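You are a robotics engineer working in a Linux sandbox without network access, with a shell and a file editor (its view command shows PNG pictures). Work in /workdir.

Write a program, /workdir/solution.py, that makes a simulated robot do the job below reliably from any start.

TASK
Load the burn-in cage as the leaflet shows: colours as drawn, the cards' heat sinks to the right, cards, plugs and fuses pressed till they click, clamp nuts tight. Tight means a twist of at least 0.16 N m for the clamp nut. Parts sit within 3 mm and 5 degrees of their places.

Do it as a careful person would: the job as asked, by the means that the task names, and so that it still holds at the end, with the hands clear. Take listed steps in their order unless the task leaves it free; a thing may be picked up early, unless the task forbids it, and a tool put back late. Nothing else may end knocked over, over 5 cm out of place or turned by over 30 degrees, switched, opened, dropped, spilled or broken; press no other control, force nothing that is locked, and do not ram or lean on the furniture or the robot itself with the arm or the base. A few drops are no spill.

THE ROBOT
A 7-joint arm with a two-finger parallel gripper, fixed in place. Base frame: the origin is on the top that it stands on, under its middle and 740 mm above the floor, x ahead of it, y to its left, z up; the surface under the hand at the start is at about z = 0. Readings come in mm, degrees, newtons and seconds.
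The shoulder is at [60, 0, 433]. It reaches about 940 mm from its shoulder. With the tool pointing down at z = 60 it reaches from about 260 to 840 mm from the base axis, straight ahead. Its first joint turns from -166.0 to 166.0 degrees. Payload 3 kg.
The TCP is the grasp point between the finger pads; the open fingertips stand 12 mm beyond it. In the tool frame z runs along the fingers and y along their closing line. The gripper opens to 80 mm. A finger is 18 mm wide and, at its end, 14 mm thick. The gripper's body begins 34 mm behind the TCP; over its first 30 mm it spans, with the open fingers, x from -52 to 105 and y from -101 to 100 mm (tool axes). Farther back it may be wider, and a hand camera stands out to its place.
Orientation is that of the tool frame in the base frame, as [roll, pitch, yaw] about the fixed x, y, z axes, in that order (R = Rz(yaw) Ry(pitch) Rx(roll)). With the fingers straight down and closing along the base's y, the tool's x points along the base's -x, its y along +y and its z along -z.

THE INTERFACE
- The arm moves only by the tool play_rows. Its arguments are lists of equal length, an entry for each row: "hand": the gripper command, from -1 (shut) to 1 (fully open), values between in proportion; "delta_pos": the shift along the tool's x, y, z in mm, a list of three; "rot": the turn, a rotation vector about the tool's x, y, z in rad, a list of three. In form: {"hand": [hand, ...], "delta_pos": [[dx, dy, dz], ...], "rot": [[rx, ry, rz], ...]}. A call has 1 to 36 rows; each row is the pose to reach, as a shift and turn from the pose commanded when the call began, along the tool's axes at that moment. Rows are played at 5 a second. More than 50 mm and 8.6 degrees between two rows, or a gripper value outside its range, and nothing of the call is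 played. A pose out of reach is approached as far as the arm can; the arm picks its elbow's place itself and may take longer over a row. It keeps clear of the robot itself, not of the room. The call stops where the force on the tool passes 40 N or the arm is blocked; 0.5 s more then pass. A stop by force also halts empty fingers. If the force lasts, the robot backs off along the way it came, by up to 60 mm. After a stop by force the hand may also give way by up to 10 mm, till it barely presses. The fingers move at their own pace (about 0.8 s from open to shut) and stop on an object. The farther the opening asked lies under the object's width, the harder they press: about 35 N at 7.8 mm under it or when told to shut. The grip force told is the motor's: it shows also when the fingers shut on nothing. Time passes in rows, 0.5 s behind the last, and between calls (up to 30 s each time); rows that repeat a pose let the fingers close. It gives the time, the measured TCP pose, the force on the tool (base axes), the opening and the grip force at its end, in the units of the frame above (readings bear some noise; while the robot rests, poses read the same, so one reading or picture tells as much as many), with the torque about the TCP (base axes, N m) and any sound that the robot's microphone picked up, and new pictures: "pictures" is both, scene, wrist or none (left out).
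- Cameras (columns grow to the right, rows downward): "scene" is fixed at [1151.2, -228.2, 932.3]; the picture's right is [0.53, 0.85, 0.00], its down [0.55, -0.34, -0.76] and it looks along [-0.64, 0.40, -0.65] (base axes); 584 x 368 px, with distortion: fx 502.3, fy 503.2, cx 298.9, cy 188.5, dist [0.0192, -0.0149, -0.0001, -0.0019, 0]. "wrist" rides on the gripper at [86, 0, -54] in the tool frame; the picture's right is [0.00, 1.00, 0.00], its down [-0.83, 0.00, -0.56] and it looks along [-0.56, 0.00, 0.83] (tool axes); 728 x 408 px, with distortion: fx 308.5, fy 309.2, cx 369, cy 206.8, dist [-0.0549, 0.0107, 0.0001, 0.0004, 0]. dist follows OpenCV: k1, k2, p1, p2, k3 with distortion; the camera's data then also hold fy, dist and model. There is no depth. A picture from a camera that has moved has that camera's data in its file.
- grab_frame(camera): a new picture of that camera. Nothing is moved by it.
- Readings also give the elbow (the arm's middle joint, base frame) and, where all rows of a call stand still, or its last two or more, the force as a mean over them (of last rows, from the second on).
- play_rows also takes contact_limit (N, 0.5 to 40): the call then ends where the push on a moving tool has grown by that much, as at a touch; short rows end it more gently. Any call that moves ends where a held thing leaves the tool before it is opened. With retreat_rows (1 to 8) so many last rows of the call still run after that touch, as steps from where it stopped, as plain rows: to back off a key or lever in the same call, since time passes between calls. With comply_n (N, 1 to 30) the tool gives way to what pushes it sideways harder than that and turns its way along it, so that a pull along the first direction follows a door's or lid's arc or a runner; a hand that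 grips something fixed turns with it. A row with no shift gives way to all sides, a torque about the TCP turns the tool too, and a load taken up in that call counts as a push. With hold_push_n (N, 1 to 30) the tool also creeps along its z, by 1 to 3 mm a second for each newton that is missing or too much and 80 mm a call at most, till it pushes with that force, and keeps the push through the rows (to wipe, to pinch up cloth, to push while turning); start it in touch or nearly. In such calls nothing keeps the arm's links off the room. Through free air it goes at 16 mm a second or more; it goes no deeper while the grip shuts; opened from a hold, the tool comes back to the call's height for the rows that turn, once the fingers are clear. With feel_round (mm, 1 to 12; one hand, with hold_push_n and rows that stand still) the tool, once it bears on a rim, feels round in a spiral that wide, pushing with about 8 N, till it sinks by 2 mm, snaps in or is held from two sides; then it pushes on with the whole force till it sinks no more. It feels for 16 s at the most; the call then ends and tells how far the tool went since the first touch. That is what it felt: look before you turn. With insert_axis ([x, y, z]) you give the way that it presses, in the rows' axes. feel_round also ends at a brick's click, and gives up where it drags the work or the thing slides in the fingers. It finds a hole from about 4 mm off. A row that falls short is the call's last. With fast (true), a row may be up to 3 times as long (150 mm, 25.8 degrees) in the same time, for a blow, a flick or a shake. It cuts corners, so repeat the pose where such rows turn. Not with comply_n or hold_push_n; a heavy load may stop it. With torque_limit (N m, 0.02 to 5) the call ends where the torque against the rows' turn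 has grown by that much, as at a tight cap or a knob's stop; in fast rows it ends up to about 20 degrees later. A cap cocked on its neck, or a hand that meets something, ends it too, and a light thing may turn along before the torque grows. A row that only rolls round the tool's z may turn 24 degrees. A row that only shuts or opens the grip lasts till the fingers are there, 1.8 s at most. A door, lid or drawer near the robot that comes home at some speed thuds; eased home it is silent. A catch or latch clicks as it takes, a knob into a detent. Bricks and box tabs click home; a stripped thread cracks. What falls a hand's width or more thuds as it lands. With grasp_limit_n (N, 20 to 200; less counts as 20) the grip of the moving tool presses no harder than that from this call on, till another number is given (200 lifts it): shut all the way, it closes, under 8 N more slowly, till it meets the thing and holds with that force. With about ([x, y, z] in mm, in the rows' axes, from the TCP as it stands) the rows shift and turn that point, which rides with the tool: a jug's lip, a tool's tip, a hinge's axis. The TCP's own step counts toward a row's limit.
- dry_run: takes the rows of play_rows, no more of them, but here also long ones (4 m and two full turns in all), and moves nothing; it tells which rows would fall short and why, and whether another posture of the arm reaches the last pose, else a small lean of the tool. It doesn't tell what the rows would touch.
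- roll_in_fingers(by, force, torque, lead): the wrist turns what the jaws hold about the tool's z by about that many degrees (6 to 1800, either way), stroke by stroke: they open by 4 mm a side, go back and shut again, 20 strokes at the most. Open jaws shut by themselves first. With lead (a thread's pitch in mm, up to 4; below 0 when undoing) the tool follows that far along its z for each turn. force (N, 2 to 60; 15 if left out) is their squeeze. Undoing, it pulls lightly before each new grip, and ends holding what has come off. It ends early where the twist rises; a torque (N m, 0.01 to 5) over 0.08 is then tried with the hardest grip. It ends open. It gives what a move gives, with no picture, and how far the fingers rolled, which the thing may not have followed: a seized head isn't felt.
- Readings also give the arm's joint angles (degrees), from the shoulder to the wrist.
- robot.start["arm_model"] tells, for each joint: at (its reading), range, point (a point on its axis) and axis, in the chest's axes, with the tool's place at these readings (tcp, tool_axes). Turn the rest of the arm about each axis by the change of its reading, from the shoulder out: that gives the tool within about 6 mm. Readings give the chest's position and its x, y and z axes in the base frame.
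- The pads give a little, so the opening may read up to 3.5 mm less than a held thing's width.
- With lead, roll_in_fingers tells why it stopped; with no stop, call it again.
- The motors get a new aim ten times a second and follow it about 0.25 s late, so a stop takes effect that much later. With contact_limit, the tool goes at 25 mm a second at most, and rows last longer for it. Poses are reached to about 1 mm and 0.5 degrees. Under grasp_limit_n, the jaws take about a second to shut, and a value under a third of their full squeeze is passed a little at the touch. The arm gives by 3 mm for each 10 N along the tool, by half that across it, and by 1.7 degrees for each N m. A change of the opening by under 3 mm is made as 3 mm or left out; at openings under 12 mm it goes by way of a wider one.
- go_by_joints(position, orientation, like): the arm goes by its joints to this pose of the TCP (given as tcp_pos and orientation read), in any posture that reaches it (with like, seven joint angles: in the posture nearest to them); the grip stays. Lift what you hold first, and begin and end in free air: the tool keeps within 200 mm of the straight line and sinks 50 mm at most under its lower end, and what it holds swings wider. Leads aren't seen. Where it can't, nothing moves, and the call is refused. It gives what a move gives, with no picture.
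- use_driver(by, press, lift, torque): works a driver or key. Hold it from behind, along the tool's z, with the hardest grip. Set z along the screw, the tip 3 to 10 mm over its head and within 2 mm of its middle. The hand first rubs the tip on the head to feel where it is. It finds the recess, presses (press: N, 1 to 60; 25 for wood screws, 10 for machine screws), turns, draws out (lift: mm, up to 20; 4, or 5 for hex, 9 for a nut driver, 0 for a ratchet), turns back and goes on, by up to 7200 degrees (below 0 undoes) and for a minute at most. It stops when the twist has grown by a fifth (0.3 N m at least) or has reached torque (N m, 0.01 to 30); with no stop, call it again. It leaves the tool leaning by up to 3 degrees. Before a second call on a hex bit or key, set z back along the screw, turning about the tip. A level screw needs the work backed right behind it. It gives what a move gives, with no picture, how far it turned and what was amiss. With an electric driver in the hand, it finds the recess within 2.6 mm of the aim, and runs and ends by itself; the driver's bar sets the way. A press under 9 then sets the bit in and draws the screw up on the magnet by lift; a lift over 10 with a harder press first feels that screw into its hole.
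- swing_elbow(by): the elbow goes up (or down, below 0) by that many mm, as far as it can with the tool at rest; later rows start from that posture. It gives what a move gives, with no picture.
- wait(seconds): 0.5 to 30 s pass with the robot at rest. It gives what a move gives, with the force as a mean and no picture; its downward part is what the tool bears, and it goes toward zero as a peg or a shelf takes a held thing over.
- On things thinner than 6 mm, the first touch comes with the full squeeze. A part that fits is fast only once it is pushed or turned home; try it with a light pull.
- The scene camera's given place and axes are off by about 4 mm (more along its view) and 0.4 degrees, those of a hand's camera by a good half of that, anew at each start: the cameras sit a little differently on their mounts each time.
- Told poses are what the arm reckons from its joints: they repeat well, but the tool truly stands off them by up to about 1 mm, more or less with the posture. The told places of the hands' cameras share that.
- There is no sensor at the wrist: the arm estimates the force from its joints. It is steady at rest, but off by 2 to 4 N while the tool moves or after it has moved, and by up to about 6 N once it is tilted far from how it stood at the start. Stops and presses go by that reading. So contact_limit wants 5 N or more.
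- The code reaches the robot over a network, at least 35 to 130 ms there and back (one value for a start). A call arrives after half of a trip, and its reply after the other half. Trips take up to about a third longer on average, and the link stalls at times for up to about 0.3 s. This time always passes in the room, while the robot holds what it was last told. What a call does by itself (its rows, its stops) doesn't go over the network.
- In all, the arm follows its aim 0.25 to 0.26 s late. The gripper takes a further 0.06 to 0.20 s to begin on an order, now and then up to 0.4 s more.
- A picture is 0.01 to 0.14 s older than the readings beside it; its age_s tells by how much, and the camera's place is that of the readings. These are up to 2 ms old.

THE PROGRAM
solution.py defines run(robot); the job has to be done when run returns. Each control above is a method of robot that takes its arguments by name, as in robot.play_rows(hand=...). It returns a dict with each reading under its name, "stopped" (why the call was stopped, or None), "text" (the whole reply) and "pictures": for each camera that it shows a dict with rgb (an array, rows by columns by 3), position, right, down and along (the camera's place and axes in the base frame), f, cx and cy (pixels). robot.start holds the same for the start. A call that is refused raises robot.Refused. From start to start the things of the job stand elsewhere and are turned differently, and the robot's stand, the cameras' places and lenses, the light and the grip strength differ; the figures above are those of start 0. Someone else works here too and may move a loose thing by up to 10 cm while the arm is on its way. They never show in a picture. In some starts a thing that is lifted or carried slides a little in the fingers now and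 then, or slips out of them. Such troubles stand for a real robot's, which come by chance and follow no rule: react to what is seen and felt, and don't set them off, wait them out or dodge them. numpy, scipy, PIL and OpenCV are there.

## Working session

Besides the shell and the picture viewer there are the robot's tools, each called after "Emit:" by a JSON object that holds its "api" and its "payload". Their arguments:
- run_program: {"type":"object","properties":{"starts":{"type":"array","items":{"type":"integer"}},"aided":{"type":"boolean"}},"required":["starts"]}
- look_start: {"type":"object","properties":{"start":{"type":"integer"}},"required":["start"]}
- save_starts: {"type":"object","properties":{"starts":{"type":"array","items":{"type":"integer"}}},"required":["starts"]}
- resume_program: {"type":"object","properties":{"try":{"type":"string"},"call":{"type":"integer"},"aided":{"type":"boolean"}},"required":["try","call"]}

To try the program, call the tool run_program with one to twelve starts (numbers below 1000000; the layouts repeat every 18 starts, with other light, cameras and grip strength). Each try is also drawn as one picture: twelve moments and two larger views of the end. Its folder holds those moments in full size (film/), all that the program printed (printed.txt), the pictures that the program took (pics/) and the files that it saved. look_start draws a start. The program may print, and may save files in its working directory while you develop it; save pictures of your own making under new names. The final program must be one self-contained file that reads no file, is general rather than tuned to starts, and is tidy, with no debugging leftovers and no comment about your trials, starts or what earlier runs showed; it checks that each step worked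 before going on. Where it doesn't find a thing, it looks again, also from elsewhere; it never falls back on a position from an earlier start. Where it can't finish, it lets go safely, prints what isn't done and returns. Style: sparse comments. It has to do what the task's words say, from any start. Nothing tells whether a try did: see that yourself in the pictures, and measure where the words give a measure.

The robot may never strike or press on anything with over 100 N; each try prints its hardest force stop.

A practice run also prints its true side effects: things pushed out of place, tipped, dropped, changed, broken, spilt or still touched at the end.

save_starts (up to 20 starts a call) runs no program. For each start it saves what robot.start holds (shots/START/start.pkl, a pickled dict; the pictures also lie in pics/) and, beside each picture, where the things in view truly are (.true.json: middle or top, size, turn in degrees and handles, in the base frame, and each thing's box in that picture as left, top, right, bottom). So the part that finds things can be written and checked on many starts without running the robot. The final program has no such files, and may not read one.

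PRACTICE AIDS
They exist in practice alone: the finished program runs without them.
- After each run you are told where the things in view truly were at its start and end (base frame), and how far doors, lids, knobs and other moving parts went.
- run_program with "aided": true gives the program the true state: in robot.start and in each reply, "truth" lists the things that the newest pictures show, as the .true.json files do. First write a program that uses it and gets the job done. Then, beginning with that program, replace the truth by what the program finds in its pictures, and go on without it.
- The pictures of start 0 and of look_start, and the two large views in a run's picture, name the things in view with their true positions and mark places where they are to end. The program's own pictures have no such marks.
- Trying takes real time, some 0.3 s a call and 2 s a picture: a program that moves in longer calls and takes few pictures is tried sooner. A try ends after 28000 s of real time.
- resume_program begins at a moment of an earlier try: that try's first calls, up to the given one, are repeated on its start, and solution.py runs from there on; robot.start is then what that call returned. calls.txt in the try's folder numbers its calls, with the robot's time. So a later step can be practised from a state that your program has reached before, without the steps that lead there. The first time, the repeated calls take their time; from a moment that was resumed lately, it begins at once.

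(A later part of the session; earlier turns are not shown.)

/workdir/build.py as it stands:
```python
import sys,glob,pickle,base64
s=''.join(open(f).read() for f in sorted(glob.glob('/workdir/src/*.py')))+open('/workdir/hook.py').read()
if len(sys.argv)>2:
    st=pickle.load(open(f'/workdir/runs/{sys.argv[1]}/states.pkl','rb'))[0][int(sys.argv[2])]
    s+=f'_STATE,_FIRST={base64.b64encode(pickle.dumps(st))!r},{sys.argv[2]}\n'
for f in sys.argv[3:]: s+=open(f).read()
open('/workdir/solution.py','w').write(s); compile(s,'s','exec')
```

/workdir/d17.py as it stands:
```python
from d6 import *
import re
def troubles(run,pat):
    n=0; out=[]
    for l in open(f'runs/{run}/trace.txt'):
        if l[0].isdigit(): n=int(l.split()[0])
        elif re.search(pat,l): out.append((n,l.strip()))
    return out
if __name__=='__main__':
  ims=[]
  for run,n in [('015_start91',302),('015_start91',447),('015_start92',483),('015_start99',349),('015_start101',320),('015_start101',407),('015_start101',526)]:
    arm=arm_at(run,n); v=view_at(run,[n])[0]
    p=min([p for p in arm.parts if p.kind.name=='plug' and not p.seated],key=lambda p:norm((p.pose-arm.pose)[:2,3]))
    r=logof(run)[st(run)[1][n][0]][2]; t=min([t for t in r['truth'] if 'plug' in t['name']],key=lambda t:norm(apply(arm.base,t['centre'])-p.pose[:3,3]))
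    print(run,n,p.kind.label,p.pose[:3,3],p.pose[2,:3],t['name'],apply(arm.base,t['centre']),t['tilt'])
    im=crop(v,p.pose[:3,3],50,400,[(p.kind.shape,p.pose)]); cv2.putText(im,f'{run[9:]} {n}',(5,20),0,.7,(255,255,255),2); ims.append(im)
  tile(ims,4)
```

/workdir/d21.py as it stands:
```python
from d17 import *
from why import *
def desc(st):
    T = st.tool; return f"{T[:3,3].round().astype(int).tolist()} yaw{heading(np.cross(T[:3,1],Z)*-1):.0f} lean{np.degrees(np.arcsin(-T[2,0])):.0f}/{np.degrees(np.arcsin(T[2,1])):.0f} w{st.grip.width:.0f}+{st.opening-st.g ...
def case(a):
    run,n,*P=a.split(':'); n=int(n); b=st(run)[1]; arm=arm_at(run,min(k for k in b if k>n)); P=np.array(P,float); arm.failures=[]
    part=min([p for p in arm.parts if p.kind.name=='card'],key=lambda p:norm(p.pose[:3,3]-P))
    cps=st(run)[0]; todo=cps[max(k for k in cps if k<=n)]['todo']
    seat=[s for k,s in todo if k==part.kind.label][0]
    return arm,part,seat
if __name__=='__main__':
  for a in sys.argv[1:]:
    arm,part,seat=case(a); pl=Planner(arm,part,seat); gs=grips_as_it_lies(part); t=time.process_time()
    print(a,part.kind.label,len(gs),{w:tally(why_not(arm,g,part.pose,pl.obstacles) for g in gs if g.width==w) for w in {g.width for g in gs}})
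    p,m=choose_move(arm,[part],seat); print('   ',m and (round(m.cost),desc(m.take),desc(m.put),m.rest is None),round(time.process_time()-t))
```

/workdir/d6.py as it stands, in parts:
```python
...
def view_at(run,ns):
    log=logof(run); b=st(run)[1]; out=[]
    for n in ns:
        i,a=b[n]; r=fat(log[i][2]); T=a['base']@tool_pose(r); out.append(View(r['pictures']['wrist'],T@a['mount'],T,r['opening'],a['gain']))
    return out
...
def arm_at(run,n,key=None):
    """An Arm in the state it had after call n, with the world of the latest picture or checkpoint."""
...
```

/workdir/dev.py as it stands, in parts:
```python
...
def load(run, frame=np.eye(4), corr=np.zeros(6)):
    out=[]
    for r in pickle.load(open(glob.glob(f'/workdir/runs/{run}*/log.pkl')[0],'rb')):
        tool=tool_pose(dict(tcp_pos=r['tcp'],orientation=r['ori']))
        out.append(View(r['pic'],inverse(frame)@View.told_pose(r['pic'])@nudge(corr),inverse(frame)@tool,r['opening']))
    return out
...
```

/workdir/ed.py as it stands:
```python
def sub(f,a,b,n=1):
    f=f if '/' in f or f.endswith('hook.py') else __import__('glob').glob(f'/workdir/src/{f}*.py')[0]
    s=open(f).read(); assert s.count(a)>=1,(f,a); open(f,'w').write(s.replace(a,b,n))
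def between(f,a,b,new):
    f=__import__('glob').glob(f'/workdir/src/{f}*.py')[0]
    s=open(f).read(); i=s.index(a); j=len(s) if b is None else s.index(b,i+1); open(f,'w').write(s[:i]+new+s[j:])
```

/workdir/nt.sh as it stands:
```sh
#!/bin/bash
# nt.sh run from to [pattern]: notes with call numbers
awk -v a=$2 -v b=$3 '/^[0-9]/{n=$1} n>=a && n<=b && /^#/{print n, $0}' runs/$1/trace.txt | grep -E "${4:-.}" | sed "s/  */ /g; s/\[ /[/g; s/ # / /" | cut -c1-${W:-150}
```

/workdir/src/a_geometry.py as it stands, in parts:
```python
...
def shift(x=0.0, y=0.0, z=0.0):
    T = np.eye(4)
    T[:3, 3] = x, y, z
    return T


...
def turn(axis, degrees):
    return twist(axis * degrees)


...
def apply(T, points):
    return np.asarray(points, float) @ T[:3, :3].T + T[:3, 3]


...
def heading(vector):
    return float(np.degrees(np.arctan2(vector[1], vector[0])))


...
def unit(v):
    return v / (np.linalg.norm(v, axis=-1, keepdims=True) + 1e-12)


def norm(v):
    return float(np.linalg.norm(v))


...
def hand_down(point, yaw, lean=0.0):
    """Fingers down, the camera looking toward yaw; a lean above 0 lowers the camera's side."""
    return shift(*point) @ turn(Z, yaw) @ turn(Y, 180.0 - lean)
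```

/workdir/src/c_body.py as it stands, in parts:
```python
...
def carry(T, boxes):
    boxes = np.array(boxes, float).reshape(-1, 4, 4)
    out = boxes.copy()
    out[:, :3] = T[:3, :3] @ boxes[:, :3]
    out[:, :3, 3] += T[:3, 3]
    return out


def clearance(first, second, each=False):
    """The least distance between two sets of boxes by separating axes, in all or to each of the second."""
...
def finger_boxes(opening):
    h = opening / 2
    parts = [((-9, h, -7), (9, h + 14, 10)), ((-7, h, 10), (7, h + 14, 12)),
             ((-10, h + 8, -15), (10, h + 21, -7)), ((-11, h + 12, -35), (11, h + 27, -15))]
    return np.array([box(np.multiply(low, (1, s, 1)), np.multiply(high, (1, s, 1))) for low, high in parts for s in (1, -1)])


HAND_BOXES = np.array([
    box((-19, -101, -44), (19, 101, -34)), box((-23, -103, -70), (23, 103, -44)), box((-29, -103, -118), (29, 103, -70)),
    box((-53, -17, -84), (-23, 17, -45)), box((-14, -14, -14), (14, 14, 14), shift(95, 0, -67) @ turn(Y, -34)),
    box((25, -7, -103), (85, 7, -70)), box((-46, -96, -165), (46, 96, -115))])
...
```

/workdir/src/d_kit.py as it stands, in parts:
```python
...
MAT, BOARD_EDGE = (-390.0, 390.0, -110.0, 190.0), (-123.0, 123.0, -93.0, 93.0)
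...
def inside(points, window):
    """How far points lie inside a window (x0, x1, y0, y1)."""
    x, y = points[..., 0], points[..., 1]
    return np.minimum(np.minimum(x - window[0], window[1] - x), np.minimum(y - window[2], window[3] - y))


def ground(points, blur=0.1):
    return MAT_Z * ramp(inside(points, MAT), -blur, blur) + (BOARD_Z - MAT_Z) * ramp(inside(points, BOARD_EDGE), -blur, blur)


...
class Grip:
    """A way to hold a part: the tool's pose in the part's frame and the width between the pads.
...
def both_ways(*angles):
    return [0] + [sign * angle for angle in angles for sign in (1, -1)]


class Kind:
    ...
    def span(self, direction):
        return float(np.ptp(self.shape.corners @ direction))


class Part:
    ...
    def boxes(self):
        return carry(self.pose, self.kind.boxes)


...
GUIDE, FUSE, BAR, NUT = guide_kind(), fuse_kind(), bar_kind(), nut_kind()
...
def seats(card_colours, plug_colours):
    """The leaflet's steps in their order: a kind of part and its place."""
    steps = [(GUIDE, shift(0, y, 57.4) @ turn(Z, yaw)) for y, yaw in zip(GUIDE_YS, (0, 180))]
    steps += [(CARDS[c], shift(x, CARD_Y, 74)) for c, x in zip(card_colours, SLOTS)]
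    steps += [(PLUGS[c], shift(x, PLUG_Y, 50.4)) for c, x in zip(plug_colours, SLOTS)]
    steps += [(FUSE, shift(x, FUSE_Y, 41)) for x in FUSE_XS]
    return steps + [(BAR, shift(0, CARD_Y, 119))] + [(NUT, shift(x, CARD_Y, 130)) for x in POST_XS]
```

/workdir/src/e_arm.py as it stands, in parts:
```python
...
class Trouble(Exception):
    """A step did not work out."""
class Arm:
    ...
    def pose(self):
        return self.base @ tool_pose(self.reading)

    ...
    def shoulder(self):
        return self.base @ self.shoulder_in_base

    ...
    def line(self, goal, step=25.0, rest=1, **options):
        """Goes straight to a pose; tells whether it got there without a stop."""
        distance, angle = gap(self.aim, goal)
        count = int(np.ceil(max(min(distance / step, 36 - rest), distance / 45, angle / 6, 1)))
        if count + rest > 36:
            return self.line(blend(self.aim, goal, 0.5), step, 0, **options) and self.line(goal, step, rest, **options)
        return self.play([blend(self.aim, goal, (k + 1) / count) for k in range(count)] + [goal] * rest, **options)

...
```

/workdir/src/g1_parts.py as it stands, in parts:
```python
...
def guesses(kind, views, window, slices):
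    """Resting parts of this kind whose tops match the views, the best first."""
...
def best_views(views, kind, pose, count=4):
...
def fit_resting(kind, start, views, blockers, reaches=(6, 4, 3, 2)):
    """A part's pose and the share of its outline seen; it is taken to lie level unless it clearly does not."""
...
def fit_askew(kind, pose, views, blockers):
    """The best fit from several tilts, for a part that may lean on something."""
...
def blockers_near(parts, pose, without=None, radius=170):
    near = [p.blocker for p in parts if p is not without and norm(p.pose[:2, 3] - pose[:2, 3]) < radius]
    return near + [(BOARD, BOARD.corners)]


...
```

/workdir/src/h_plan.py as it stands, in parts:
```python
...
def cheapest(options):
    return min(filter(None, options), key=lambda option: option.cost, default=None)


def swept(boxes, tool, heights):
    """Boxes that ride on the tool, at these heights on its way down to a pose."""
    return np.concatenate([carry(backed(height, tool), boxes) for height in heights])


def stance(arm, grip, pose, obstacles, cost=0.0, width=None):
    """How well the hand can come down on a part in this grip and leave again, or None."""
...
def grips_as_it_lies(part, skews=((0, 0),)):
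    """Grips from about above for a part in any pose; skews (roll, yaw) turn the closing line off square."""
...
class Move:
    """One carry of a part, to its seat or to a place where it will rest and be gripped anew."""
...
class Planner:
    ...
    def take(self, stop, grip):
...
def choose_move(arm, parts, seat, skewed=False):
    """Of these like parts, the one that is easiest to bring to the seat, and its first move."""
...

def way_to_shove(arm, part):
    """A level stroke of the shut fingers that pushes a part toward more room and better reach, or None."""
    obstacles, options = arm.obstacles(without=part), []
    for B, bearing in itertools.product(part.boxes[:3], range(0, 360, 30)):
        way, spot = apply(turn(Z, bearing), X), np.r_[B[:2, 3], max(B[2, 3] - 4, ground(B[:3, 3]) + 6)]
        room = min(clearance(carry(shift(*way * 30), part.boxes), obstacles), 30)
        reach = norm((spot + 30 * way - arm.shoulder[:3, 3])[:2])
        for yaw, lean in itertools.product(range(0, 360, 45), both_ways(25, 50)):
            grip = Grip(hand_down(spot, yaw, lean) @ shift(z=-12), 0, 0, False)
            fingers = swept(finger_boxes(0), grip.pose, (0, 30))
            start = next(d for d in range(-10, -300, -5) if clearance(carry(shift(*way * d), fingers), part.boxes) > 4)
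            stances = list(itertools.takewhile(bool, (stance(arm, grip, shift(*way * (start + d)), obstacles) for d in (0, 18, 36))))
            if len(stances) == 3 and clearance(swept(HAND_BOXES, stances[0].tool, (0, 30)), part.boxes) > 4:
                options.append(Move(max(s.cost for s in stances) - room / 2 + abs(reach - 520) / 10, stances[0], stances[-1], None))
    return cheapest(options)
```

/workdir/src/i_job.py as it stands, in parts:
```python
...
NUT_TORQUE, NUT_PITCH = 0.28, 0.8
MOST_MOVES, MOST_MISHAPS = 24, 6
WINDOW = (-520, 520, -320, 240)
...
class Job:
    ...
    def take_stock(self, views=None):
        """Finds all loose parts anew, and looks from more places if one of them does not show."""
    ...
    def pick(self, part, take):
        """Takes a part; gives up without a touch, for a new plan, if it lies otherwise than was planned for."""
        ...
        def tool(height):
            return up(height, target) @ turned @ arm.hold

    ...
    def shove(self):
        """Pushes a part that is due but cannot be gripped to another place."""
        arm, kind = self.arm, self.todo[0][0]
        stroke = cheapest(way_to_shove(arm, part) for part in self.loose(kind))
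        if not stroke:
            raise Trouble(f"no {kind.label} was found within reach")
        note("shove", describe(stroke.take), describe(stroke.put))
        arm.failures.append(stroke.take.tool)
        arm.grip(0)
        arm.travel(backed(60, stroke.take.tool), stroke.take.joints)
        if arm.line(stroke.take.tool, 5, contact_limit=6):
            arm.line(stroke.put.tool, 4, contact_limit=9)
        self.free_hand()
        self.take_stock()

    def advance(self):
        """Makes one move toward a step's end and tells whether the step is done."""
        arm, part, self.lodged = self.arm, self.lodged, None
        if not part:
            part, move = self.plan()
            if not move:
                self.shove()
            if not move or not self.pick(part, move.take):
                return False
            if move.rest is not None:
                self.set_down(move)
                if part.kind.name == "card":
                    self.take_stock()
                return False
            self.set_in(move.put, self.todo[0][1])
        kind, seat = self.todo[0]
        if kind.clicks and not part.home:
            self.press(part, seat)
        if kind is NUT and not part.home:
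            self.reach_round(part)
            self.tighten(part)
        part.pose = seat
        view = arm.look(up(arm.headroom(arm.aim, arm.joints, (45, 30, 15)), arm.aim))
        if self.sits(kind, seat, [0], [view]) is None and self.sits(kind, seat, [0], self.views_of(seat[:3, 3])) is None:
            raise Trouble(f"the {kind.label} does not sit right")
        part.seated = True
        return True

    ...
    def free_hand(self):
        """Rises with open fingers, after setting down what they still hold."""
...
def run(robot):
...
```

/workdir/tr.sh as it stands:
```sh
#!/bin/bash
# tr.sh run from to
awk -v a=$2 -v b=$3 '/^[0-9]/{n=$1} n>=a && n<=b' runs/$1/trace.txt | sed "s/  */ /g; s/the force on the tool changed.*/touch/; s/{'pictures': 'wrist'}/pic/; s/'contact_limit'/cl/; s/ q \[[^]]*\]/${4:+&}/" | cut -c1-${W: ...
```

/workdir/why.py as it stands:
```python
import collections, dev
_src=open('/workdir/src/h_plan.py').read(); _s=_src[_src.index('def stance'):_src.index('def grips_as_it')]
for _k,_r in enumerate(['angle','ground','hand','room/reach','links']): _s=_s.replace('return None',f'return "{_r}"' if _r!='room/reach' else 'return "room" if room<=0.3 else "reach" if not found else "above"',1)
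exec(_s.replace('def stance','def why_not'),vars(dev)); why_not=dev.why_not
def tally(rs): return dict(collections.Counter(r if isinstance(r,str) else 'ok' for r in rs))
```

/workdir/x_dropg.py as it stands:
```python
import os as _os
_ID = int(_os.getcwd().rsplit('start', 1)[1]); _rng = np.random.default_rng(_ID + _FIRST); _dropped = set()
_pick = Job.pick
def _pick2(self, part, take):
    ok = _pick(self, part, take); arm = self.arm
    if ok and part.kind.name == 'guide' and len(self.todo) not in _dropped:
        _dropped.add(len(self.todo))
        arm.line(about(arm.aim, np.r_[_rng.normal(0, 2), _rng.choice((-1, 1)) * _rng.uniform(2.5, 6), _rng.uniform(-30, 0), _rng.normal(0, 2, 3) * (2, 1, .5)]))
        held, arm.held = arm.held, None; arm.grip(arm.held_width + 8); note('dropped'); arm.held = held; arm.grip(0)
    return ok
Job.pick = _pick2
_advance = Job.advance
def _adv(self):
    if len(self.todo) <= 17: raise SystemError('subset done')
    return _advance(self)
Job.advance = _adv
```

```bash
cd /workdir && cat ev_shove.py && cat > /tmp/e.py <<'EOF'
import sys; sys.path.insert(0,'/workdir')
from ed import *
between('h','def way_to_shove',None,'''def shove_goals(arm, part, obstacles):
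    """Shifts along the ground, with a cost each, that leave a part where it can be gripped or has more room."""
    ways, goals = part.kind.grips + grips_as_it_lies(part), []
    least = np.minimum(clearance(part.boxes, obstacles, each=True), 1) - 4
    for bearing in heading(max(part.pose[:3, :3].T, key=lambda axis: part.kind.span(axis @ part.pose[:3, :3]) * norm(axis[:2]))) + np.arange(0, 360, 30):
        for length in range(30, 241, 30):
            way = apply(turn(Z, bearing), X * length)
            moved = Part(part.kind, shift(*way) @ part.pose)
            gaps, place = clearance(moved.boxes, obstacles, each=True), moved.pose[:3, 3]
            if length > 30 and (np.any(gaps < least) or inside(place, MAT) < min(inside(part.pose[:3, 3], MAT), 10) - 1):
                break
            fit = sum(1 for _ in itertools.islice(filter(None, (stance(arm, grip, moved.pose, obstacles) for grip in ways)), 6))
            reach = norm((place - arm.shoulder[:3, 3])[:2])
            goals.append((length / 15 - 6 * fit - min(gaps.min(), 30) / 2 + abs(reach - 520) / 10 + 20 * np.any(gaps < least), way))
    return sorted(goals, key=lambda goal: goal[0])


def way_to_shove(arm, part):
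    """A level stroke of the shut fingers that pushes a part to a better place, or None."""
    obstacles, best = arm.obstacles(without=part), None
    for cost, way in shove_goals(arm, part, obstacles)[:30]:
        for B, yaw, lean in itertools.product(part.boxes[:3], range(0, 360, 45), both_ways(25, 50)):
            if best and best.cost <= cost:
                return best
            spot = np.r_[B[:2, 3], max(B[2, 3] - 4, ground(B[:3, 3]) + 6)]
            grip = Grip(hand_down(spot, heading(way) + yaw, lean) @ shift(z=-12), 0, 0, False)
            fingers = swept(finger_boxes(0), grip.pose, (0, 30))
            start = next(d for d in range(-10, -300, -5) if clearance(carry(shift(*unit(way) * d), fingers), part.boxes) > 4)
            stops = start + np.linspace(0, norm(way) + 6, int(norm(way) / 20) + 2)
            stances = list(itertools.takewhile(bool, (stance(arm, grip, shift(*unit(way) * d), obstacles) for d in stops)))
            if len(stances) == len(stops) and clearance(swept(HAND_BOXES, stances[0].tool, (0, 30)), part.boxes) > 4:
                best = cheapest([best, Move(cost + max(s.cost for s in stances), stances[0], stances[-1], None)])
    return best
''')
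EOF
python3 /tmp/e.py && cat > ev_guide2.py <<'EOF'
from d21 import *
import multiprocessing as mp
POSES={'flat125':shift(-258,125,14)@turn(X,90),'flat184':shift(-258,184,14)@turn(X,-90),'edge202':shift(-257,202,11)@turn(X,-99),'flat-60':shift(-257,-60,14)@turn(X,90)}
def one(run):
    out=[]
    for name,P in POSES.items():
        arm=arm_at(run,min(st(run)[0])); gs=[p for p in arm.parts if p.kind is GUIDE]; S=[s for _,s in seats([],[])[:2]]
        gs[0].pose,gs[0].seated=S[0],True; part=gs[1]; part.pose=P; t=time.process_time(); s=name+':'
        for k in range(4):
            p,m=choose_move(arm,[part],S[1])
            if m: s+=f' plan{round(m.cost)}'; break
            w=way_to_shove(arm,part)
            if not w: s+=' none'; break
            d=(w.put.tool-w.take.tool)[:3,3]; d=d-6*unit(d); part.pose=shift(*d)@part.pose; s+=f' {d[:2].round().astype(int).tolist()}'
        out.append(s+f' /{time.process_time()-t:.0f}s')
    return run[9:]+' '+'\n    '.join(out)
if __name__=='__main__':
    with mp.Pool(2) as p:
        for s in p.imap(one,[f'016_start{s}' for s in (109,110,112,117,119,122)]): print(s,flush=True)
EOF
timeout 560 python3 ev_guide2.py
```

```text
from d21 import *
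for run,n,i,seat in pickle.load(open('fallen.pkl','rb')):
    if f'{run[9:]}:{n}' in ('74:213','74:303','81:262'):
        arm=arm_at(run,n); arm.failures=[]; part=arm.parts[i]; t=time.process_time()
        m=way_to_shove(arm,part); print(run,n,part.pose[:3,3],part.pose[2,:3],arm.shoulder[:2,3],m and (m.cost,m.take.tool[:3,3],m.put.tool[:3,3],m.take.tool[2,2]),time.process_time()-t)
109 flat125: [30, 52] plan54 /11s
    flat184: plan43 /1s
    edge202: plan53 /7s
    flat-60: none /6s
110 flat125: [-30, 52] plan92 /13s
    flat184: [-26, 15] [-30, 0] plan92 /29s
    edge202: [-30, 0] plan94 /17s
    flat-60: none /6s
112 flat125: [-120, 0] plan91 /12s
    flat184: plan58 /7s
    edge202: plan87 /8s
    flat-60: none /6s
117 flat125: [-30, 0] [-30, 0] [-30, 0] [-30, 0] /27s
    flat184: plan89 /9s
    edge202: [-90, 0] plan89 /11s
    flat-60: none /6s
119 flat125: [-90, 0] plan52 /10s
    flat184: plan42 /1s
    edge202: plan53 /2s
    flat-60: none /5s
122 flat125: [0, 30] [60, 0] [90, 0] [26, -15] /21s
    flat184: [52, -30] [90, 0] [26, -15] plan84 /19s
    edge202: [-30, 0] [-30, 0] plan91 /16s
    flat-60: [-26, 15] [-30, 0] [-30, 0] none /21s
```

```bash
cd /workdir && cat > /tmp/e.py <<'EOF'
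import sys; sys.path.insert(0,'/workdir')
from ed import *
between('h','def shove_goals','def way_to_shove','''def shove_goals(arm, part, obstacles):
    """Shifts along the ground, with a cost each, that leave a part where it can be gripped or has more room."""
    ways, goals = part.kind.grips + grips_as_it_lies(part), []
    least = np.minimum(clearance(part.boxes, obstacles, each=True), 1) - 4
    lengthwise = heading(part.pose[:, 0 if abs(part.pose[2, 0]) < 0.7 else 1])
    for bearing in lengthwise + np.arange(0, 360, 30):
        for length in range(30, 241, 30):
            way = apply(turn(Z, bearing), X * length)
            pose, room = shift(*way) @ part.pose, clearance(carry(shift(*way), part.boxes), obstacles)
            if inside(pose[:3, 3], MAT) < min(inside(part.pose[:3, 3], MAT), 10) - 15:
                break
            cost = length / 15 - min(room, 30) / 2 + abs(norm((pose - arm.shoulder)[:2, 3]) - 520) / 10
            passed = np.concatenate([carry(shift(*way - unit(way) * back), part.boxes) for back in (0, 10, 20)])
            if np.any(clearance(passed, obstacles, each=True) < least):
                goals += [(cost + 20, way)] * (length == 30)
                break
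            stances = filter(None, (stance(arm, grip, pose, obstacles) for grip in ways))
            goals.append((cost - 6 * len(list(itertools.islice(stances, 6))), way))
    return sorted(goals, key=lambda goal: goal[0])


''')
sub('h','shove_goals(arm, part, obstacles)[:30]','shove_goals(arm, part, obstacles)')
EOF
python3 /tmp/e.py && timeout 560 python3 ev_guide2.py; python3 ev_shove.py
```

```text
109 flat125: [-90, 0] plan53 /9s
    flat184: plan43 /1s
    edge202: plan53 /7s
    flat-60: none /5s
110 flat125: [-30, 0] [-30, 0] [-30, 0] [-30, 0] /20s
    flat184: [-26, 15] [-30, 0] plan92 /28s
    edge202: [-30, 0] plan94 /17s
    flat-60: none /7s
112 flat125: [-120, 0] plan91 /10s
    flat184: plan58 /6s
    edge202: plan87 /8s
    flat-60: none /5s
117 flat125: [-30, 0] [-30, 0] [-30, 0] [-30, 0] /20s
    flat184: plan89 /8s
    edge202: [-90, 0] plan89 /11s
    flat-60: none /6s
119 flat125: [-90, 0] plan52 /7s
    flat184: plan42 /1s
    edge202: plan53 /2s
    flat-60: none /5s
122 flat125: [0, 30] [60, 0] [90, 0] [26, -15] /21s
    flat184: [52, -30] [90, 0] [26, -15] plan84 /20s
    edge202: [-30, 0] [-30, 0] plan91 /15s
    flat-60: [-26, 15] [-30, 0] [-30, 0] none /21s
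014_start74 213 [-220.75   27.62   34.61] [ 0.91  0.41 -0.1 ] [433.81 364.36] (np.float64(59.337717677139246), array([-236.67,   90.64,   42.61]), array([-227.85,   55.73,   42.61]), np.float64(-0.9999999999999996)) 7.808526882000001
014_start74 303 [-298.77  -45.19   34.56] [-0.89  0.28 -0.35] [433.81 364.36] None 15.632610771000001
014_start81 262 [-167.15   12.15   32.66] [-0.89 -0.38 -0.24] [452.35 320.12] (np.float64(50.91732366915145), array([-223.42,   25.08,   48.92]), array([-191.31,    8.79,   48.92]), np.float64(-1.0)) 6.995325208000001
```

```bash
cd /workdir && cat > /tmp/e.py <<'EOF'
import sys; sys.path.insert(0,'/workdir')
from ed import *
sub('h','min(inside(part.pose[:3, 3], MAT), 10) - 15','min(inside(part.pose[:3, 3], MAT) - 5, 0)')
sub('i','''            arm.line(stroke.put.tool, 4, contact_limit=9)
        self.free_hand()
        self.take_stock()
''','''            arm.line(stroke.put.tool, 4, contact_limit=9)
''')
sub('i','''                self.shove()
            if not move or not self.pick(part, move.take):''','''                self.shove()
                raise Trouble(f"no {self.todo[0][0].label} lay where it could be gripped")
            if not self.pick(part, move.take):''')
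sub('i','MOST_MOVES, MOST_MISHAPS = 24, 6','MOST_MOVES, MOST_MISHAPS = 24, 7')
EOF
python3 /tmp/e.py && sed -n '/def way_to_shove/,$p' src_bak3/h_plan.py > /tmp/old_shove.py && cat > t_.py <<'EOF'
from d21 import *
import dev
exec(open('/tmp/old_shove.py').read().replace('def way_to_shove','def old_shove'),vars(dev))
for run,n,i,seat in pickle.load(open('fallen.pkl','rb')):
    if f'{run[9:]}:{n}' in ('74:303',):
        arm=arm_at(run,n); arm.failures=[]; part=arm.parts[i]; t=time.process_time()
        for f in (dev.old_shove,dev.way_to_shove):
            m=f(arm,part); print(run,n,part.pose[:3,3],part.pose[2,:3],arm.shoulder[:2,3],m and (m.cost,m.take.tool[:3,3],m.put.tool[:3,3],m.take.tool[2,2]),time.process_time()-t)
        print(choose_move(arm,[part],seat), choose_move(arm,[part],seat,True))
EOF
python3 t_.py; python3 build.py && python3 lint.py | grep -v "^unused [a-z0-9_]* in"
```

```text
014_start74 303 [-298.77  -45.19   34.56] [-0.89  0.28 -0.35] [433.81 364.36] None 8.381489143000001
014_start74 303 [-298.77  -45.19   34.56] [-0.89  0.28 -0.35] [433.81 364.36] None 24.299842216000002
(None, None) (None, None)
undefined self in top
unused globals ['card_kind', 'plug_kind', 'PIN_Z']
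unused attrs []
```

```bash
cd /workdir && python3 build.py && cat x_dropg.py >> solution.py && cat > /tmp/mem.sh <<'EOF'
#!/bin/bash
while true; do echo "$(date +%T) $(free -m | awk '/Mem/{print $3,$7}') $(ps -eo rss,comm --sort=-rss | head -7 | tail -6 | awk '{printf "%d ", $1/1024}')" >> /tmp/mem.log; sleep 30; done
EOF
chmod +x /tmp/mem.sh; (setsid nohup /tmp/mem.sh >/dev/null 2>&1 &)
```

```text
(no output)
```

Emit:
{"api": "run_program", "payload": {"starts": [144,145,146,153], "aided": true}}

```text
start 144: the program ran to its end; ended at 437 s after 210 calls; force stops 0; side effects: none; picture: runs/018_start144/film.png
truly, at the start (base frame, mm): card guide middle [-3.0, 383.0, 33.0], turned 0.0 degrees; card guide middle [-3.0, 439.0, 33.0], turned -180.0 degrees; hold-down bar middle [515.0, 357.0, 20.0], turned 0.0 degrees; red driver card middle [10.0, 305.0, 50.0], turned 0.0 degrees; red load plug middle [480.0, 215.0, 23.0], turned 0.0 degrees; blue driver card middle [-98.0, 305.0, 50.0], turned 0.0 degrees; blue load plug middle [530.0, 277.0, 23.0], turned 0.0 degrees; yellow driver card middle [46.0, 305.0, 50.0], turned 0.0 degrees; yellow load plug middle [436.0, 236.0, 16.0], turned 0.0 degrees; yellow driver card middle [-62.0, 305.0, 50.0], turned 0.0 degrees; yellow load plug middle [480.0, 277.0, 23.0], turned 0.0 degrees; red driver card middle [82.0, 305.0, 50.0], turned 0.0 degrees; red load plug middle [416.0, 282.0, 16.0], turned 19.0 degrees; blue driver card middle [-26.0, 305.0, 50.0], turned 0.0 degrees; blue load plug middle [495.0, 158.0, 8.0], turned -44.0 degrees; cartridge fuse middle [617.0, 158.0, 5.0], turned 50.0 degrees
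truly, at the end (base frame, mm): card guide middle [255.0, 366.0, 57.0], turned 180.0 degrees; card guide middle [255.0, 282.0, 57.0], turned 0.0 degrees; hold-down bar middle [515.0, 357.0, 20.0], turned 0.0 degrees; red driver card middle [10.0, 306.0, 50.0], turned 0.0 degrees; red load plug middle [480.0, 215.0, 23.0], turned 0.0 degrees; blue driver card middle [-98.0, 306.0, 50.0], turned 0.0 degrees; blue load plug middle [530.0, 277.0, 23.0], turned 0.0 degrees; yellow driver card middle [46.0, 305.0, 50.0], turned 0.0 degrees; yellow load plug middle [436.0, 236.0, 16.0], turned -10.0 degrees; yellow driver card middle [-62.0, 306.0, 50.0], turned 0.0 degrees; yellow load plug middle [480.0, 277.0, 23.0], turned 0.0 degrees; red driver card middle [82.0, 306.0, 50.0], turned 0.0 degrees; red load plug middle [416.0, 282.0, 16.0], turned 5.0 degrees; blue driver card middle [-26.0, 305.0, 50.0], turned 0.0 degrees; blue load plug middle [495.0, 158.0, 8.0], turned -44.0 degrees; cartridge fuse middle [617.0, 158.0, 5.0], turned 50.0 degrees
! 51 the guide slipped out of the fingers
! 110 the guide slipped out of the fingers
! 147 no guide lay where it could be gripped
subset done

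calls 210 cpu 134

start 145: the program ran to its end; ended at 509 s after 227 calls; force stops 0; side effects: none; picture: runs/018_start145/film.png
truly, at the start (base frame, mm): card guide middle [97.0, 383.0, 33.0], turned 0.0 degrees; card guide middle [97.0, 439.0, 33.0], turned 180.0 degrees; hold-down bar middle [615.0, 357.0, 20.0], turned 0.0 degrees; red driver card middle [110.0, 305.0, 50.0], turned 0.0 degrees; red load plug middle [585.0, 191.0, 16.0], turned -130.0 degrees; blue driver card middle [2.0, 305.0, 50.0], turned 0.0 degrees; blue load plug middle [643.0, 270.0, 16.0], turned -142.0 degrees; yellow driver card middle [146.0, 305.0, 50.0], turned 0.0 degrees; yellow load plug middle [542.0, 195.0, 16.0], turned 116.0 degrees; yellow driver card middle [38.0, 305.0, 50.0], turned 0.0 degrees; yellow load plug middle [594.0, 319.0, 16.0], turned -91.0 degrees; red driver card middle [182.0, 305.0, 50.0], turned 0.0 degrees; red load plug middle [530.0, 277.0, 23.0], turned 0.0 degrees; blue driver card middle [74.0, 305.0, 50.0], turned 0.0 degrees; blue load plug middle [630.0, 215.0, 23.0], turned 0.0 degrees; cartridge fuse middle [728.0, 186.0, 13.0], turned 132.0 degrees
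truly, at the end (base frame, mm): card guide middle [355.0, 282.0, 57.0], turned 0.0 degrees; card guide middle [355.0, 366.0, 57.0], turned -180.0 degrees; hold-down bar middle [615.0, 357.0, 20.0], turned 0.0 degrees; red driver card middle [110.0, 305.0, 50.0], turned 0.0 degrees; red load plug middle [585.0, 191.0, 16.0], turned -127.0 degrees; blue driver card middle [2.0, 305.0, 50.0], turned 0.0 degrees; blue load plug middle [643.0, 270.0, 16.0], turned -134.0 degrees; yellow driver card middle [146.0, 305.0, 50.0], turned 0.0 degrees; yellow load plug middle [542.0, 195.0, 16.0], turned 116.0 degrees; yellow driver card middle [38.0, 305.0, 50.0], turned 0.0 degrees; yellow load plug middle [594.0, 319.0, 16.0], turned -88.0 degrees; red driver card middle [182.0, 305.0, 50.0], turned 0.0 degrees; red load plug middle [530.0, 277.0, 23.0], turned 0.0 degrees; blue driver card middle [74.0, 305.0, 50.0], turned 0.0 degrees; blue load plug middle [630.0, 215.0, 23.0], turned 0.0 degrees; cartridge fuse middle [728.0, 186.0, 13.0], turned 132.0 degrees
! 47 the guide slipped out of the fingers
! 114 no guide lay where it could be gripped
! 156 the guide slipped out of the fingers
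subset done

calls 227 cpu 172

start 146: the program ran to its end; ended at 476 s after 210 calls; force stops 0; side effects: none; picture: runs/018_start146/film.png
truly, at the start (base frame, mm): card guide middle [753.0, 267.0, 33.0], turned -180.0 degrees; card guide middle [753.0, 211.0, 33.0], turned 0.0 degrees; hold-down bar middle [235.0, 293.0, 20.0], turned -180.0 degrees; red driver card middle [740.0, 345.0, 50.0], turned -180.0 degrees; red load plug middle [270.0, 435.0, 23.0], turned -180.0 degrees; blue driver card middle [848.0, 345.0, 50.0], turned -180.0 degrees; blue load plug middle [219.0, 327.0, 16.0], turned 160.0 degrees; yellow driver card middle [704.0, 345.0, 50.0], turned -180.0 degrees; yellow load plug middle [306.0, 486.0, 13.0], turned 90.0 degrees; yellow driver card middle [812.0, 345.0, 50.0], turned -180.0 degrees; yellow load plug middle [251.0, 350.0, 16.0], turned 169.0 degrees; red driver card middle [668.0, 345.0, 50.0], turned -180.0 degrees; red load plug middle [316.0, 330.0, 16.0], turned 116.0 degrees; blue driver card middle [776.0, 345.0, 50.0], turned -180.0 degrees; blue load plug middle [226.0, 456.0, 16.0], turned 52.0 degrees; cartridge fuse middle [85.0, 449.0, 5.0], turned 87.0 degrees
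truly, at the end (base frame, mm): card guide middle [495.0, 284.0, 57.0], turned 0.0 degrees; card guide middle [495.0, 368.0, 57.0], turned 180.0 degrees; hold-down bar middle [235.0, 293.0, 20.0], turned -180.0 degrees; red driver card middle [740.0, 345.0, 50.0], turned -180.0 degrees; red load plug middle [270.0, 435.0, 23.0], turned -180.0 degrees; blue driver card middle [848.0, 345.0, 50.0], turned -180.0 degrees; blue load plug middle [219.0, 327.0, 16.0], turned 153.0 degrees; yellow driver card middle [704.0, 345.0, 50.0], turned -180.0 degrees; yellow load plug middle [306.0, 486.0, 13.0], turned 90.0 degrees; yellow driver card middle [812.0, 345.0, 50.0], turned -180.0 degrees; yellow load plug middle [251.0, 350.0, 16.0], turned 160.0 degrees; red driver card middle [668.0, 345.0, 50.0], turned -180.0 degrees; red load plug middle [316.0, 330.0, 16.0], turned 116.0 degrees; blue driver card middle [776.0, 345.0, 50.0], turned -180.0 degrees; blue load plug middle [226.0, 456.0, 16.0], turned 56.0 degrees; cartridge fuse middle [85.0, 449.0, 5.0], turned 87.0 degrees
! 53 the guide slipped out of the fingers
! 111 the guide slipped out of the fingers
! 148 no guide lay where it could be gripped
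subset done

calls 210 cpu 167

start 153: the program ran to its end; ended at 971 s after 493 calls; force stops 0; side effects: none; picture: runs/018_start153/film.png
truly, at the start (base frame, mm): card guide middle [721.0, -344.0, 33.0], turned 135.0 degrees; card guide middle [682.0, -383.0, 33.0], turned -45.0 degrees; hold-down bar middle [373.0, 41.0, 20.0], turned 135.0 degrees; red driver card middle [767.0, -280.0, 50.0], turned 135.0 degrees; red load plug middle [487.0, 97.0, 16.0], turned 96.0 degrees; blue driver card middle [844.0, -356.0, 50.0], turned 135.0 degrees; blue load plug middle [419.0, 108.0, 23.0], turned 135.0 degrees; yellow driver card middle [742.0, -254.0, 50.0], turned 135.0 degrees; yellow load plug middle [523.0, 70.0, 16.0], turned 69.0 degrees; yellow driver card middle [818.0, -331.0, 50.0], turned 135.0 degrees; yellow load plug middle [455.0, 73.0, 23.0], turned 135.0 degrees; red driver card middle [717.0, -229.0, 50.0], turned 135.0 degrees; red load plug middle [490.0, 37.0, 23.0], turned 135.0 degrees; blue driver card middle [793.0, -305.0, 50.0], turned 135.0 degrees; blue load plug middle [465.0, 175.0, 16.0], turned -48.0 degrees; cartridge fuse middle [413.0, 245.0, 13.0], turned 49.0 degrees
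truly, at the end (base frame, mm): card guide middle [611.0, -90.0, 57.0], turned 135.0 degrees; card guide middle [632.0, -420.0, 11.0], turned -51.0 degrees; hold-down bar middle [373.0, 41.0, 20.0], turned 135.0 degrees; red driver card middle [767.0, -280.0, 50.0], turned 135.0 degrees; red load plug middle [487.0, 97.0, 16.0], turned 94.0 degrees; blue driver card middle [844.0, -356.0, 50.0], turned 135.0 degrees; blue load plug middle [419.0, 108.0, 23.0], turned 135.0 degrees; yellow driver card middle [742.0, -254.0, 50.0], turned 135.0 degrees; yellow load plug middle [523.0, 70.0, 16.0], turned 69.0 degrees; yellow driver card middle [818.0, -331.0, 50.0], turned 135.0 degrees; yellow load plug middle [455.0, 73.0, 23.0], turned 135.0 degrees; red driver card middle [717.0, -229.0, 50.0], turned 135.0 degrees; red load plug middle [490.0, 37.0, 23.0], turned 135.0 degrees; blue driver card middle [793.0, -305.0, 50.0], turned 135.0 degrees; blue load plug middle [465.0, 175.0, 16.0], turned -41.0 degrees; cartridge fuse middle [413.0, 245.0, 13.0], turned 49.0 degrees
! 52 the guide slipped out of the fingers
! 112 the guide slipped out of the fingers
! 153 the guide was not gripped well
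! 211 no guide was found within reach
! 267 no guide was found within reach
! 323 no guide was found within reach
! 379 no guide was found within reach
! 435 no guide was found within reach
! 491 no guide was found within reach
Stopped because no guide was found within reach. Not done: guide, red card, blue card, yellow card, yellow card, red card, blue card, red plug, blue plug, yellow plug, yellow plug, red plug, blue plug, fuse, fuse, bar, nut, nut.
calls 493 cpu 334
```

```bash
cd /workdir && tail -3 /tmp/mem.log; sort -k2 -n /tmp/mem.log | tail -1; ./nt.sh 018_start153 105 270 "stock|move|sight|TROUBLE|shove" | cut -c1-170; ./tr.sh 018_start153 146 156
```

```text
105 sight guide [-252.62 184.51 14.11] [0.36 0.03] 0.96
106 sight guide [-252.73 184.48 14.2 ] [0.14 0.03] 0.96
112 TROUBLE the guide slipped out of the fingers
142 stock 19 gg[-249,194,13]0.71 bc[-354,18,50]0.67 rc[-174,18,50]0.67 yc[-210,18,50]0.65 rc[-246,18,50]0.65 bc[-282,18,50]0.65 yc[-318,18,50]0.64 rp[
142 move guide 100 [-289, 197, 27] yaw179 lean-0/-3 w52+10 c15.5 [170, -170, 20] yaw180 lean-0/0 w50+10 c14.2
149 sight guide [-248.92 194.37 13.53] [0.21 0.08] 0.94
150 sight guide [-249.06 194.38 13.45] [0.16 0.1 ] 0.94
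153 TROUBLE the guide was not gripped well
211 stock 18 yc[-210,18,50]0.67 bc[-354,18,50]0.67 rc[-174,18,50]0.65 bc[-282,18,50]0.65 rc[-246,18,50]0.64 yc[-318,18,50]0.62 bp[275,-10,23]0.78 rp[1
211 TROUBLE no guide was found within reach
267 stock 18 bc[-354,18,50]0.67 yc[-210,18,50]0.66 bc[-282,18,50]0.65 rc[-246,18,50]0.64 yc[-318,18,50]0.63 rc[-174,18,50]0.63 bp[275,-10,23]0.81 rp[1
267 TROUBLE no guide was found within reach
146 go_b t316 [-196.3 66.8 164.9] F [-0. -2. 0.] o 80.0 
147 go_b t318 [-288.5 199.6 146.9] F [-1. -0. 1.] o 80.0 
148 go_b t319 [-288.9 200.1 97.3] F [ 1. -1. 2.] o 80.0 
149 play t320 [-288.6 200.1 97. ] F [ 1. -1. 3.] o 62.0 pic 
 T card guide [-248.6 194.8 13. ] 179 105
# sight guide [-248.92 194.37 13.53] [0.21 0.08] 0.94
150 play t322 [-288.8 199. 77.1] F [0. 1. 1.] o 62.0 pic 
 T card guide [-248.6 194.8 13. ] 179 105
# sight guide [-249.06 194.38 13.45] [0.16 0.1 ] 0.94
151 play t325 [-288.6 196.3 27.4] F [0. 1. 2.] o 62.0 {cl: 7} 
152 play t326 [-290.8 195.5 32.2] F [-0. -1. 9.] o 0.0 
153 play t328 [-290.5 195.6 32. ] F [0. 1. 2.] o 62.1 
# TROUBLE the guide was not gripped well
154 play t330 [-288.6 201.3 117.2] F [-0. -1. 0.] o 62.1 
155 play t331 [-288.6 201.3 116.8] F [-0. -1. 0.] o 80.0 
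156 go_b t332 [-287.9 201.1 165.5] F [ 0. -1. 0.] o 80.0 tail: cannot open '/tmp/mem.log' for reading: No such file or directory
sort: cannot read: /tmp/mem.log: No such file or directory
```

```bash
cd /workdir && grep "T card guide" runs/018_start153/trace.txt | tail -2; cat d16.py | head -20; cat ev_find.py; ./tr.sh 018_start153 156 211 | grep pic | cut -c1-60 | head -40
```

```text
  T card guide [-0.4 -5.4 57. ] 0 0
  T card guide [-0.4 -5.4 57. ] 0 0
from d6 import *
run=sys.argv[1]; ns=list(map(int,sys.argv[2:]))
b=st(run)[1]; ns=[n for n in ns if n in b] if ns else sorted(b)
log=logof(run); ims=[]
for n in ns:
    r=fat(log[b[n][0]][2])
    for k,p in r['pictures'].items():
        im=(255*(p['rgb'][...,::-1]/255.)**.8).astype(np.uint8); im=cv2.resize(im,(640,359)); cv2.putText(im,str(n),(5,20),0,.7,(255,255,255),2); ims.append(im)
tile(ims,min(len(ims),2 if len(ims)<=4 else 3))
from d17 import *
import os, multiprocessing as mp
cv2.setNumThreads(1)
NAME={'guide':'card guide','card':'driver card','plug':'load plug','fuse':'cartridge fuse','bar':'hold-down bar','nut':'clamp nut'}
def first_views(run):
    cps,b=st(run); log=logof(run); n0=min(cps); a=cps[n0]['arm']; V=[]; truth=[]
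    ks=[k for k in sorted(b) if k<=n0]
    for k in ks:
        r=fat(log[b[k][0]][2])
        for t in r.get('truth',[]):
            if not any(norm(np.subtract(t['centre'],u['centre']))<3 for u in truth): truth.append(t)
        if 'wrist' in r['pictures'] and 'cage' in b[k][1]['fixtures']:
            T=a['base']@tool_pose(r); v=View(r['pictures']['wrist'],T@a['mount'],T,r['opening'],a['gain']); v.hide_box(carry(a['base'],STAND_BOXES)[0]); V.append(v)
    return V,a,truth,[KINDS[k] for k,_ in cps[n0]['todo']]
def one(run):
    V,a,truth,kinds=first_views(run); t0=time.process_time()
    parts=find_parts(kinds,V,WINDOW,[],a['fixtures']['leaflet']); out=[]
    for p in parts:
        ts=[t for t in truth if NAME[p.kind.name] in t['name'] and (p.kind.colour or '') in t['name']]
        e=min([apply(a['base'],t['centre'])-p.pose[:3,3] for t in ts],key=norm,default=np.ones(3)*99)
        out.append((p.kind.name,p.score,e,p.askew,p.pose[:3,3]))
    return run,out,time.process_time()-t0
if __name__=='__main__':
    runs=[r for r in sorted(os.listdir('runs')) if r[:3] in sys.argv[1].split(',') and os.path.exists(f'runs/{r}/states.pkl') and st(r)[0] and min(st(r)[0])<80]
    R=[]
    with mp.Pool(2) as p:
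        for run,out,t in p.imap(one,runs):
            R+=out; print(run,len(out),round(t),*[f'{n}{P.round()}{s:.2f}e{e.round()}{"A"*k}'.replace(' ','').replace('.]',']') for n,s,e,k,P in out if norm(e)>3 or (k and n!='fuse' and n!='plug')])
    for name in NAME: print(name,np.percentile([r[1] for r in R if r[0]==name],(0,5,50)),np.percentile([norm(r[2]) for r in R if r[0]==name],(50,90)))
159 play t337 [ 19.4 97.7 194.1] F [-0. 0. 4.] o 80.0 pic 
162 play t342 [ 12.5 55.5 195. ] F [ 2. -0. -0.] o 80.0 pic 
165 play t347 [-315.4 -8.4 171.8] F [3. 0. 2.] o 80.0 pic 
167 play t350 [-208.7 7. 173. ] F [-0. 1. -1.] o 80.0 pic 
169 play t352 [-288.9 146.8 172.9] F [1. 1. 0.] o 80.0 pic 
171 play t355 [-118.4 125.5 171.9] F [-1. -1. -1.] o 80.0 pi
173 play t358 [ 61.6 190.3 172. ] F [1. 1. 1.] o 80.0 pic 
175 play t360 [201.3 124.8 172.1] F [-0. -1. -1.] o 80.0 pic
177 play t362 [351.6 105.6 172.1] F [ 1. -0. -0.] o 80.0 pic
179 play t365 [401.6 -95. 171.7] F [ 1. -0. 1.] o 80.0 pic 
181 play t368 [ 271.4 -134.6 171.5] F [0. 0. 1.] o 80.0 pic 
183 play t370 [170.9 -84.8 171.4] F [1. 1. 1.] o 80.0 pic 
186 play t402 [-307.8 29.1 172. ] F [0. 1. 1.] o 80.0 pic 
188 play t406 [-215.2 -168.9 171.6] F [2. 1. 2.] o 80.0 pic 
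190 play t408 [ -86.4 -188.4 173.1] F [ 1. -1. 3.] o 80.0 pi
192 play t411 [-63.7 10. 172.9] F [ 1. -2. 2.] o 80.0 pic 
194 play t413 [ 36.3 69.6 173.1] F [ 0. -0. 1.] o 80.0 pic 
197 play t418 [ 83.1 -188.9 172.6] F [-0. 0. 1.] o 80.0 pic 
199 play t420 [166. 9.8 172.9] F [ 0. -1. -1.] o 80.0 pic 
201 play t422 [286.2 39.7 172.8] F [2. 1. 1.] o 80.0 pic 
204 play t426 [ 305.9 -200.5 173.2] F [2. 1. 0.] o 80.0 pic 
206 play t428 [ 446.4 -120.6 173.2] F [ 2. 1. -0.] o 80.0 pi
208 play t430 [473.5 79.3 172. ] F [ 1. -1. 1.] o 80.0 pic 
211 play t434 [259.4 176.3 171.5] F [0. 0. 0.] o 80.0 pic 
```

```bash
cd /workdir && python3 d16.py 018_start153 149 167 169 171
```

```text
(no output)
```

View /workdir/v/a.png

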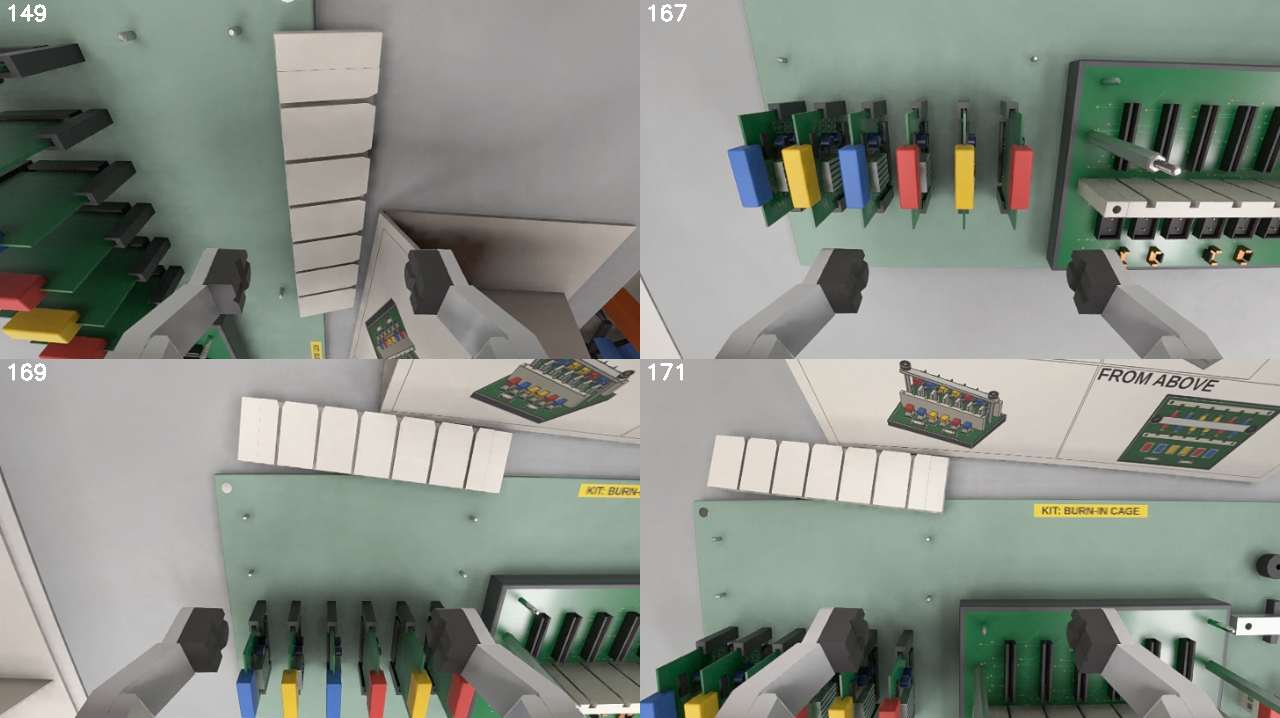

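```bash
cd /workdir && cat > t_.py <<'EOF'
from d21 import *
run='018_start153'; b=st(run)[1]
V=view_at(run,[k for k in sorted(b) if 159<=k<=211]); arm=arm_at(run,211)
G=guesses(GUIDE,V,WINDOW,{})
known=[p for p in arm.parts if p.seated]
for g in G[:8]:
    near=best_views(V,GUIDE,g.pose); bl=blockers_near(known,g.pose)
    p,s=fit_resting(GUIDE,g.pose,near,bl); p2,s2=fit_askew(GUIDE,g.pose,near,bl)
    print(g.pose[:3,3],round(heading(g.pose[:,0])),g.pose[2,:3],round(g.score,2),'free',round(clearance(g.boxes,arm.fixtures['leaflet']),1),'|',p[:3,3],round(s,2),p2[:3,3],p2[2,:3],round(s2,2),round(clearance(Part(GUIDE,p2).boxes,arm.fixtures['leaflet']),1))
print(arm.fixtures['leaflet'], apply(arm.base,(632,-420,11)))
EOF
python3 t_.py
```

```text
[-2.  -6.  57.4] 0 [0. 0. 1.] 0.65 free 202.9 | [-0.44 -5.13 57.48] 0.89 [-0.44 -5.13 57.48] [ 0. -0.  1.] 0.89 202.5
[-14. 238.   6.] 0 [0. 1. 0.] 0.41 free -36.6 | [-13.62 243.3    6.01] 0.42 [-20.06 241.95  21.71] [-0.01  0.63 -0.78] 0.65 -22.7
[  0.  -14.   38.4] 0 [0. 1. 0.] 0.4 free 191.9 | [  1.98 -15.77  36.89] 0.22 [ -0.38 -23.22  26.  ] [ 0.01  1.   -0.07] 0.56 198.6
[-244.  206.    6.] 176 [0. 1. 0.] 0.4 free -1.3 | [-245.43  214.63    4.54] 0.45 [-248.81  213.47   11.18] [-0.02  0.99 -0.13] 0.92 -6.2
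[-50. 238.   6.] 0 [0. 1. 0.] 0.36 free -35.4 | [-50.34 244.59   5.98] 0.33 [-50.34 244.59   5.98] [-0.  1. -0.] 0.33 -36.4
[ 72. 236.   6.] 176 [0. 1. 0.] 0.35 free -34.9 | [ 73.57 238.93  -2.93] 0.33 [ 73.57 238.93  -2.93] [-0.    0.99 -0.12] 0.33 -26.5
[-74. 238.   6.] 0 [0. 1. 0.] 0.34 free -34.6 | [-74.63 242.04   6.  ] 0.19 [-71.23 242.73  24.93] [-0.01  0.49 -0.87] 0.53 -15.4
[[[  1.     0.03  -0.06 -29.36]
  [ -0.06   0.5   -0.86 358.25]
  [  0.     0.87   0.5   94.02]
  [215.   151.    76.5    1.  ]]] [-248.62  213.15   11.  ]
```

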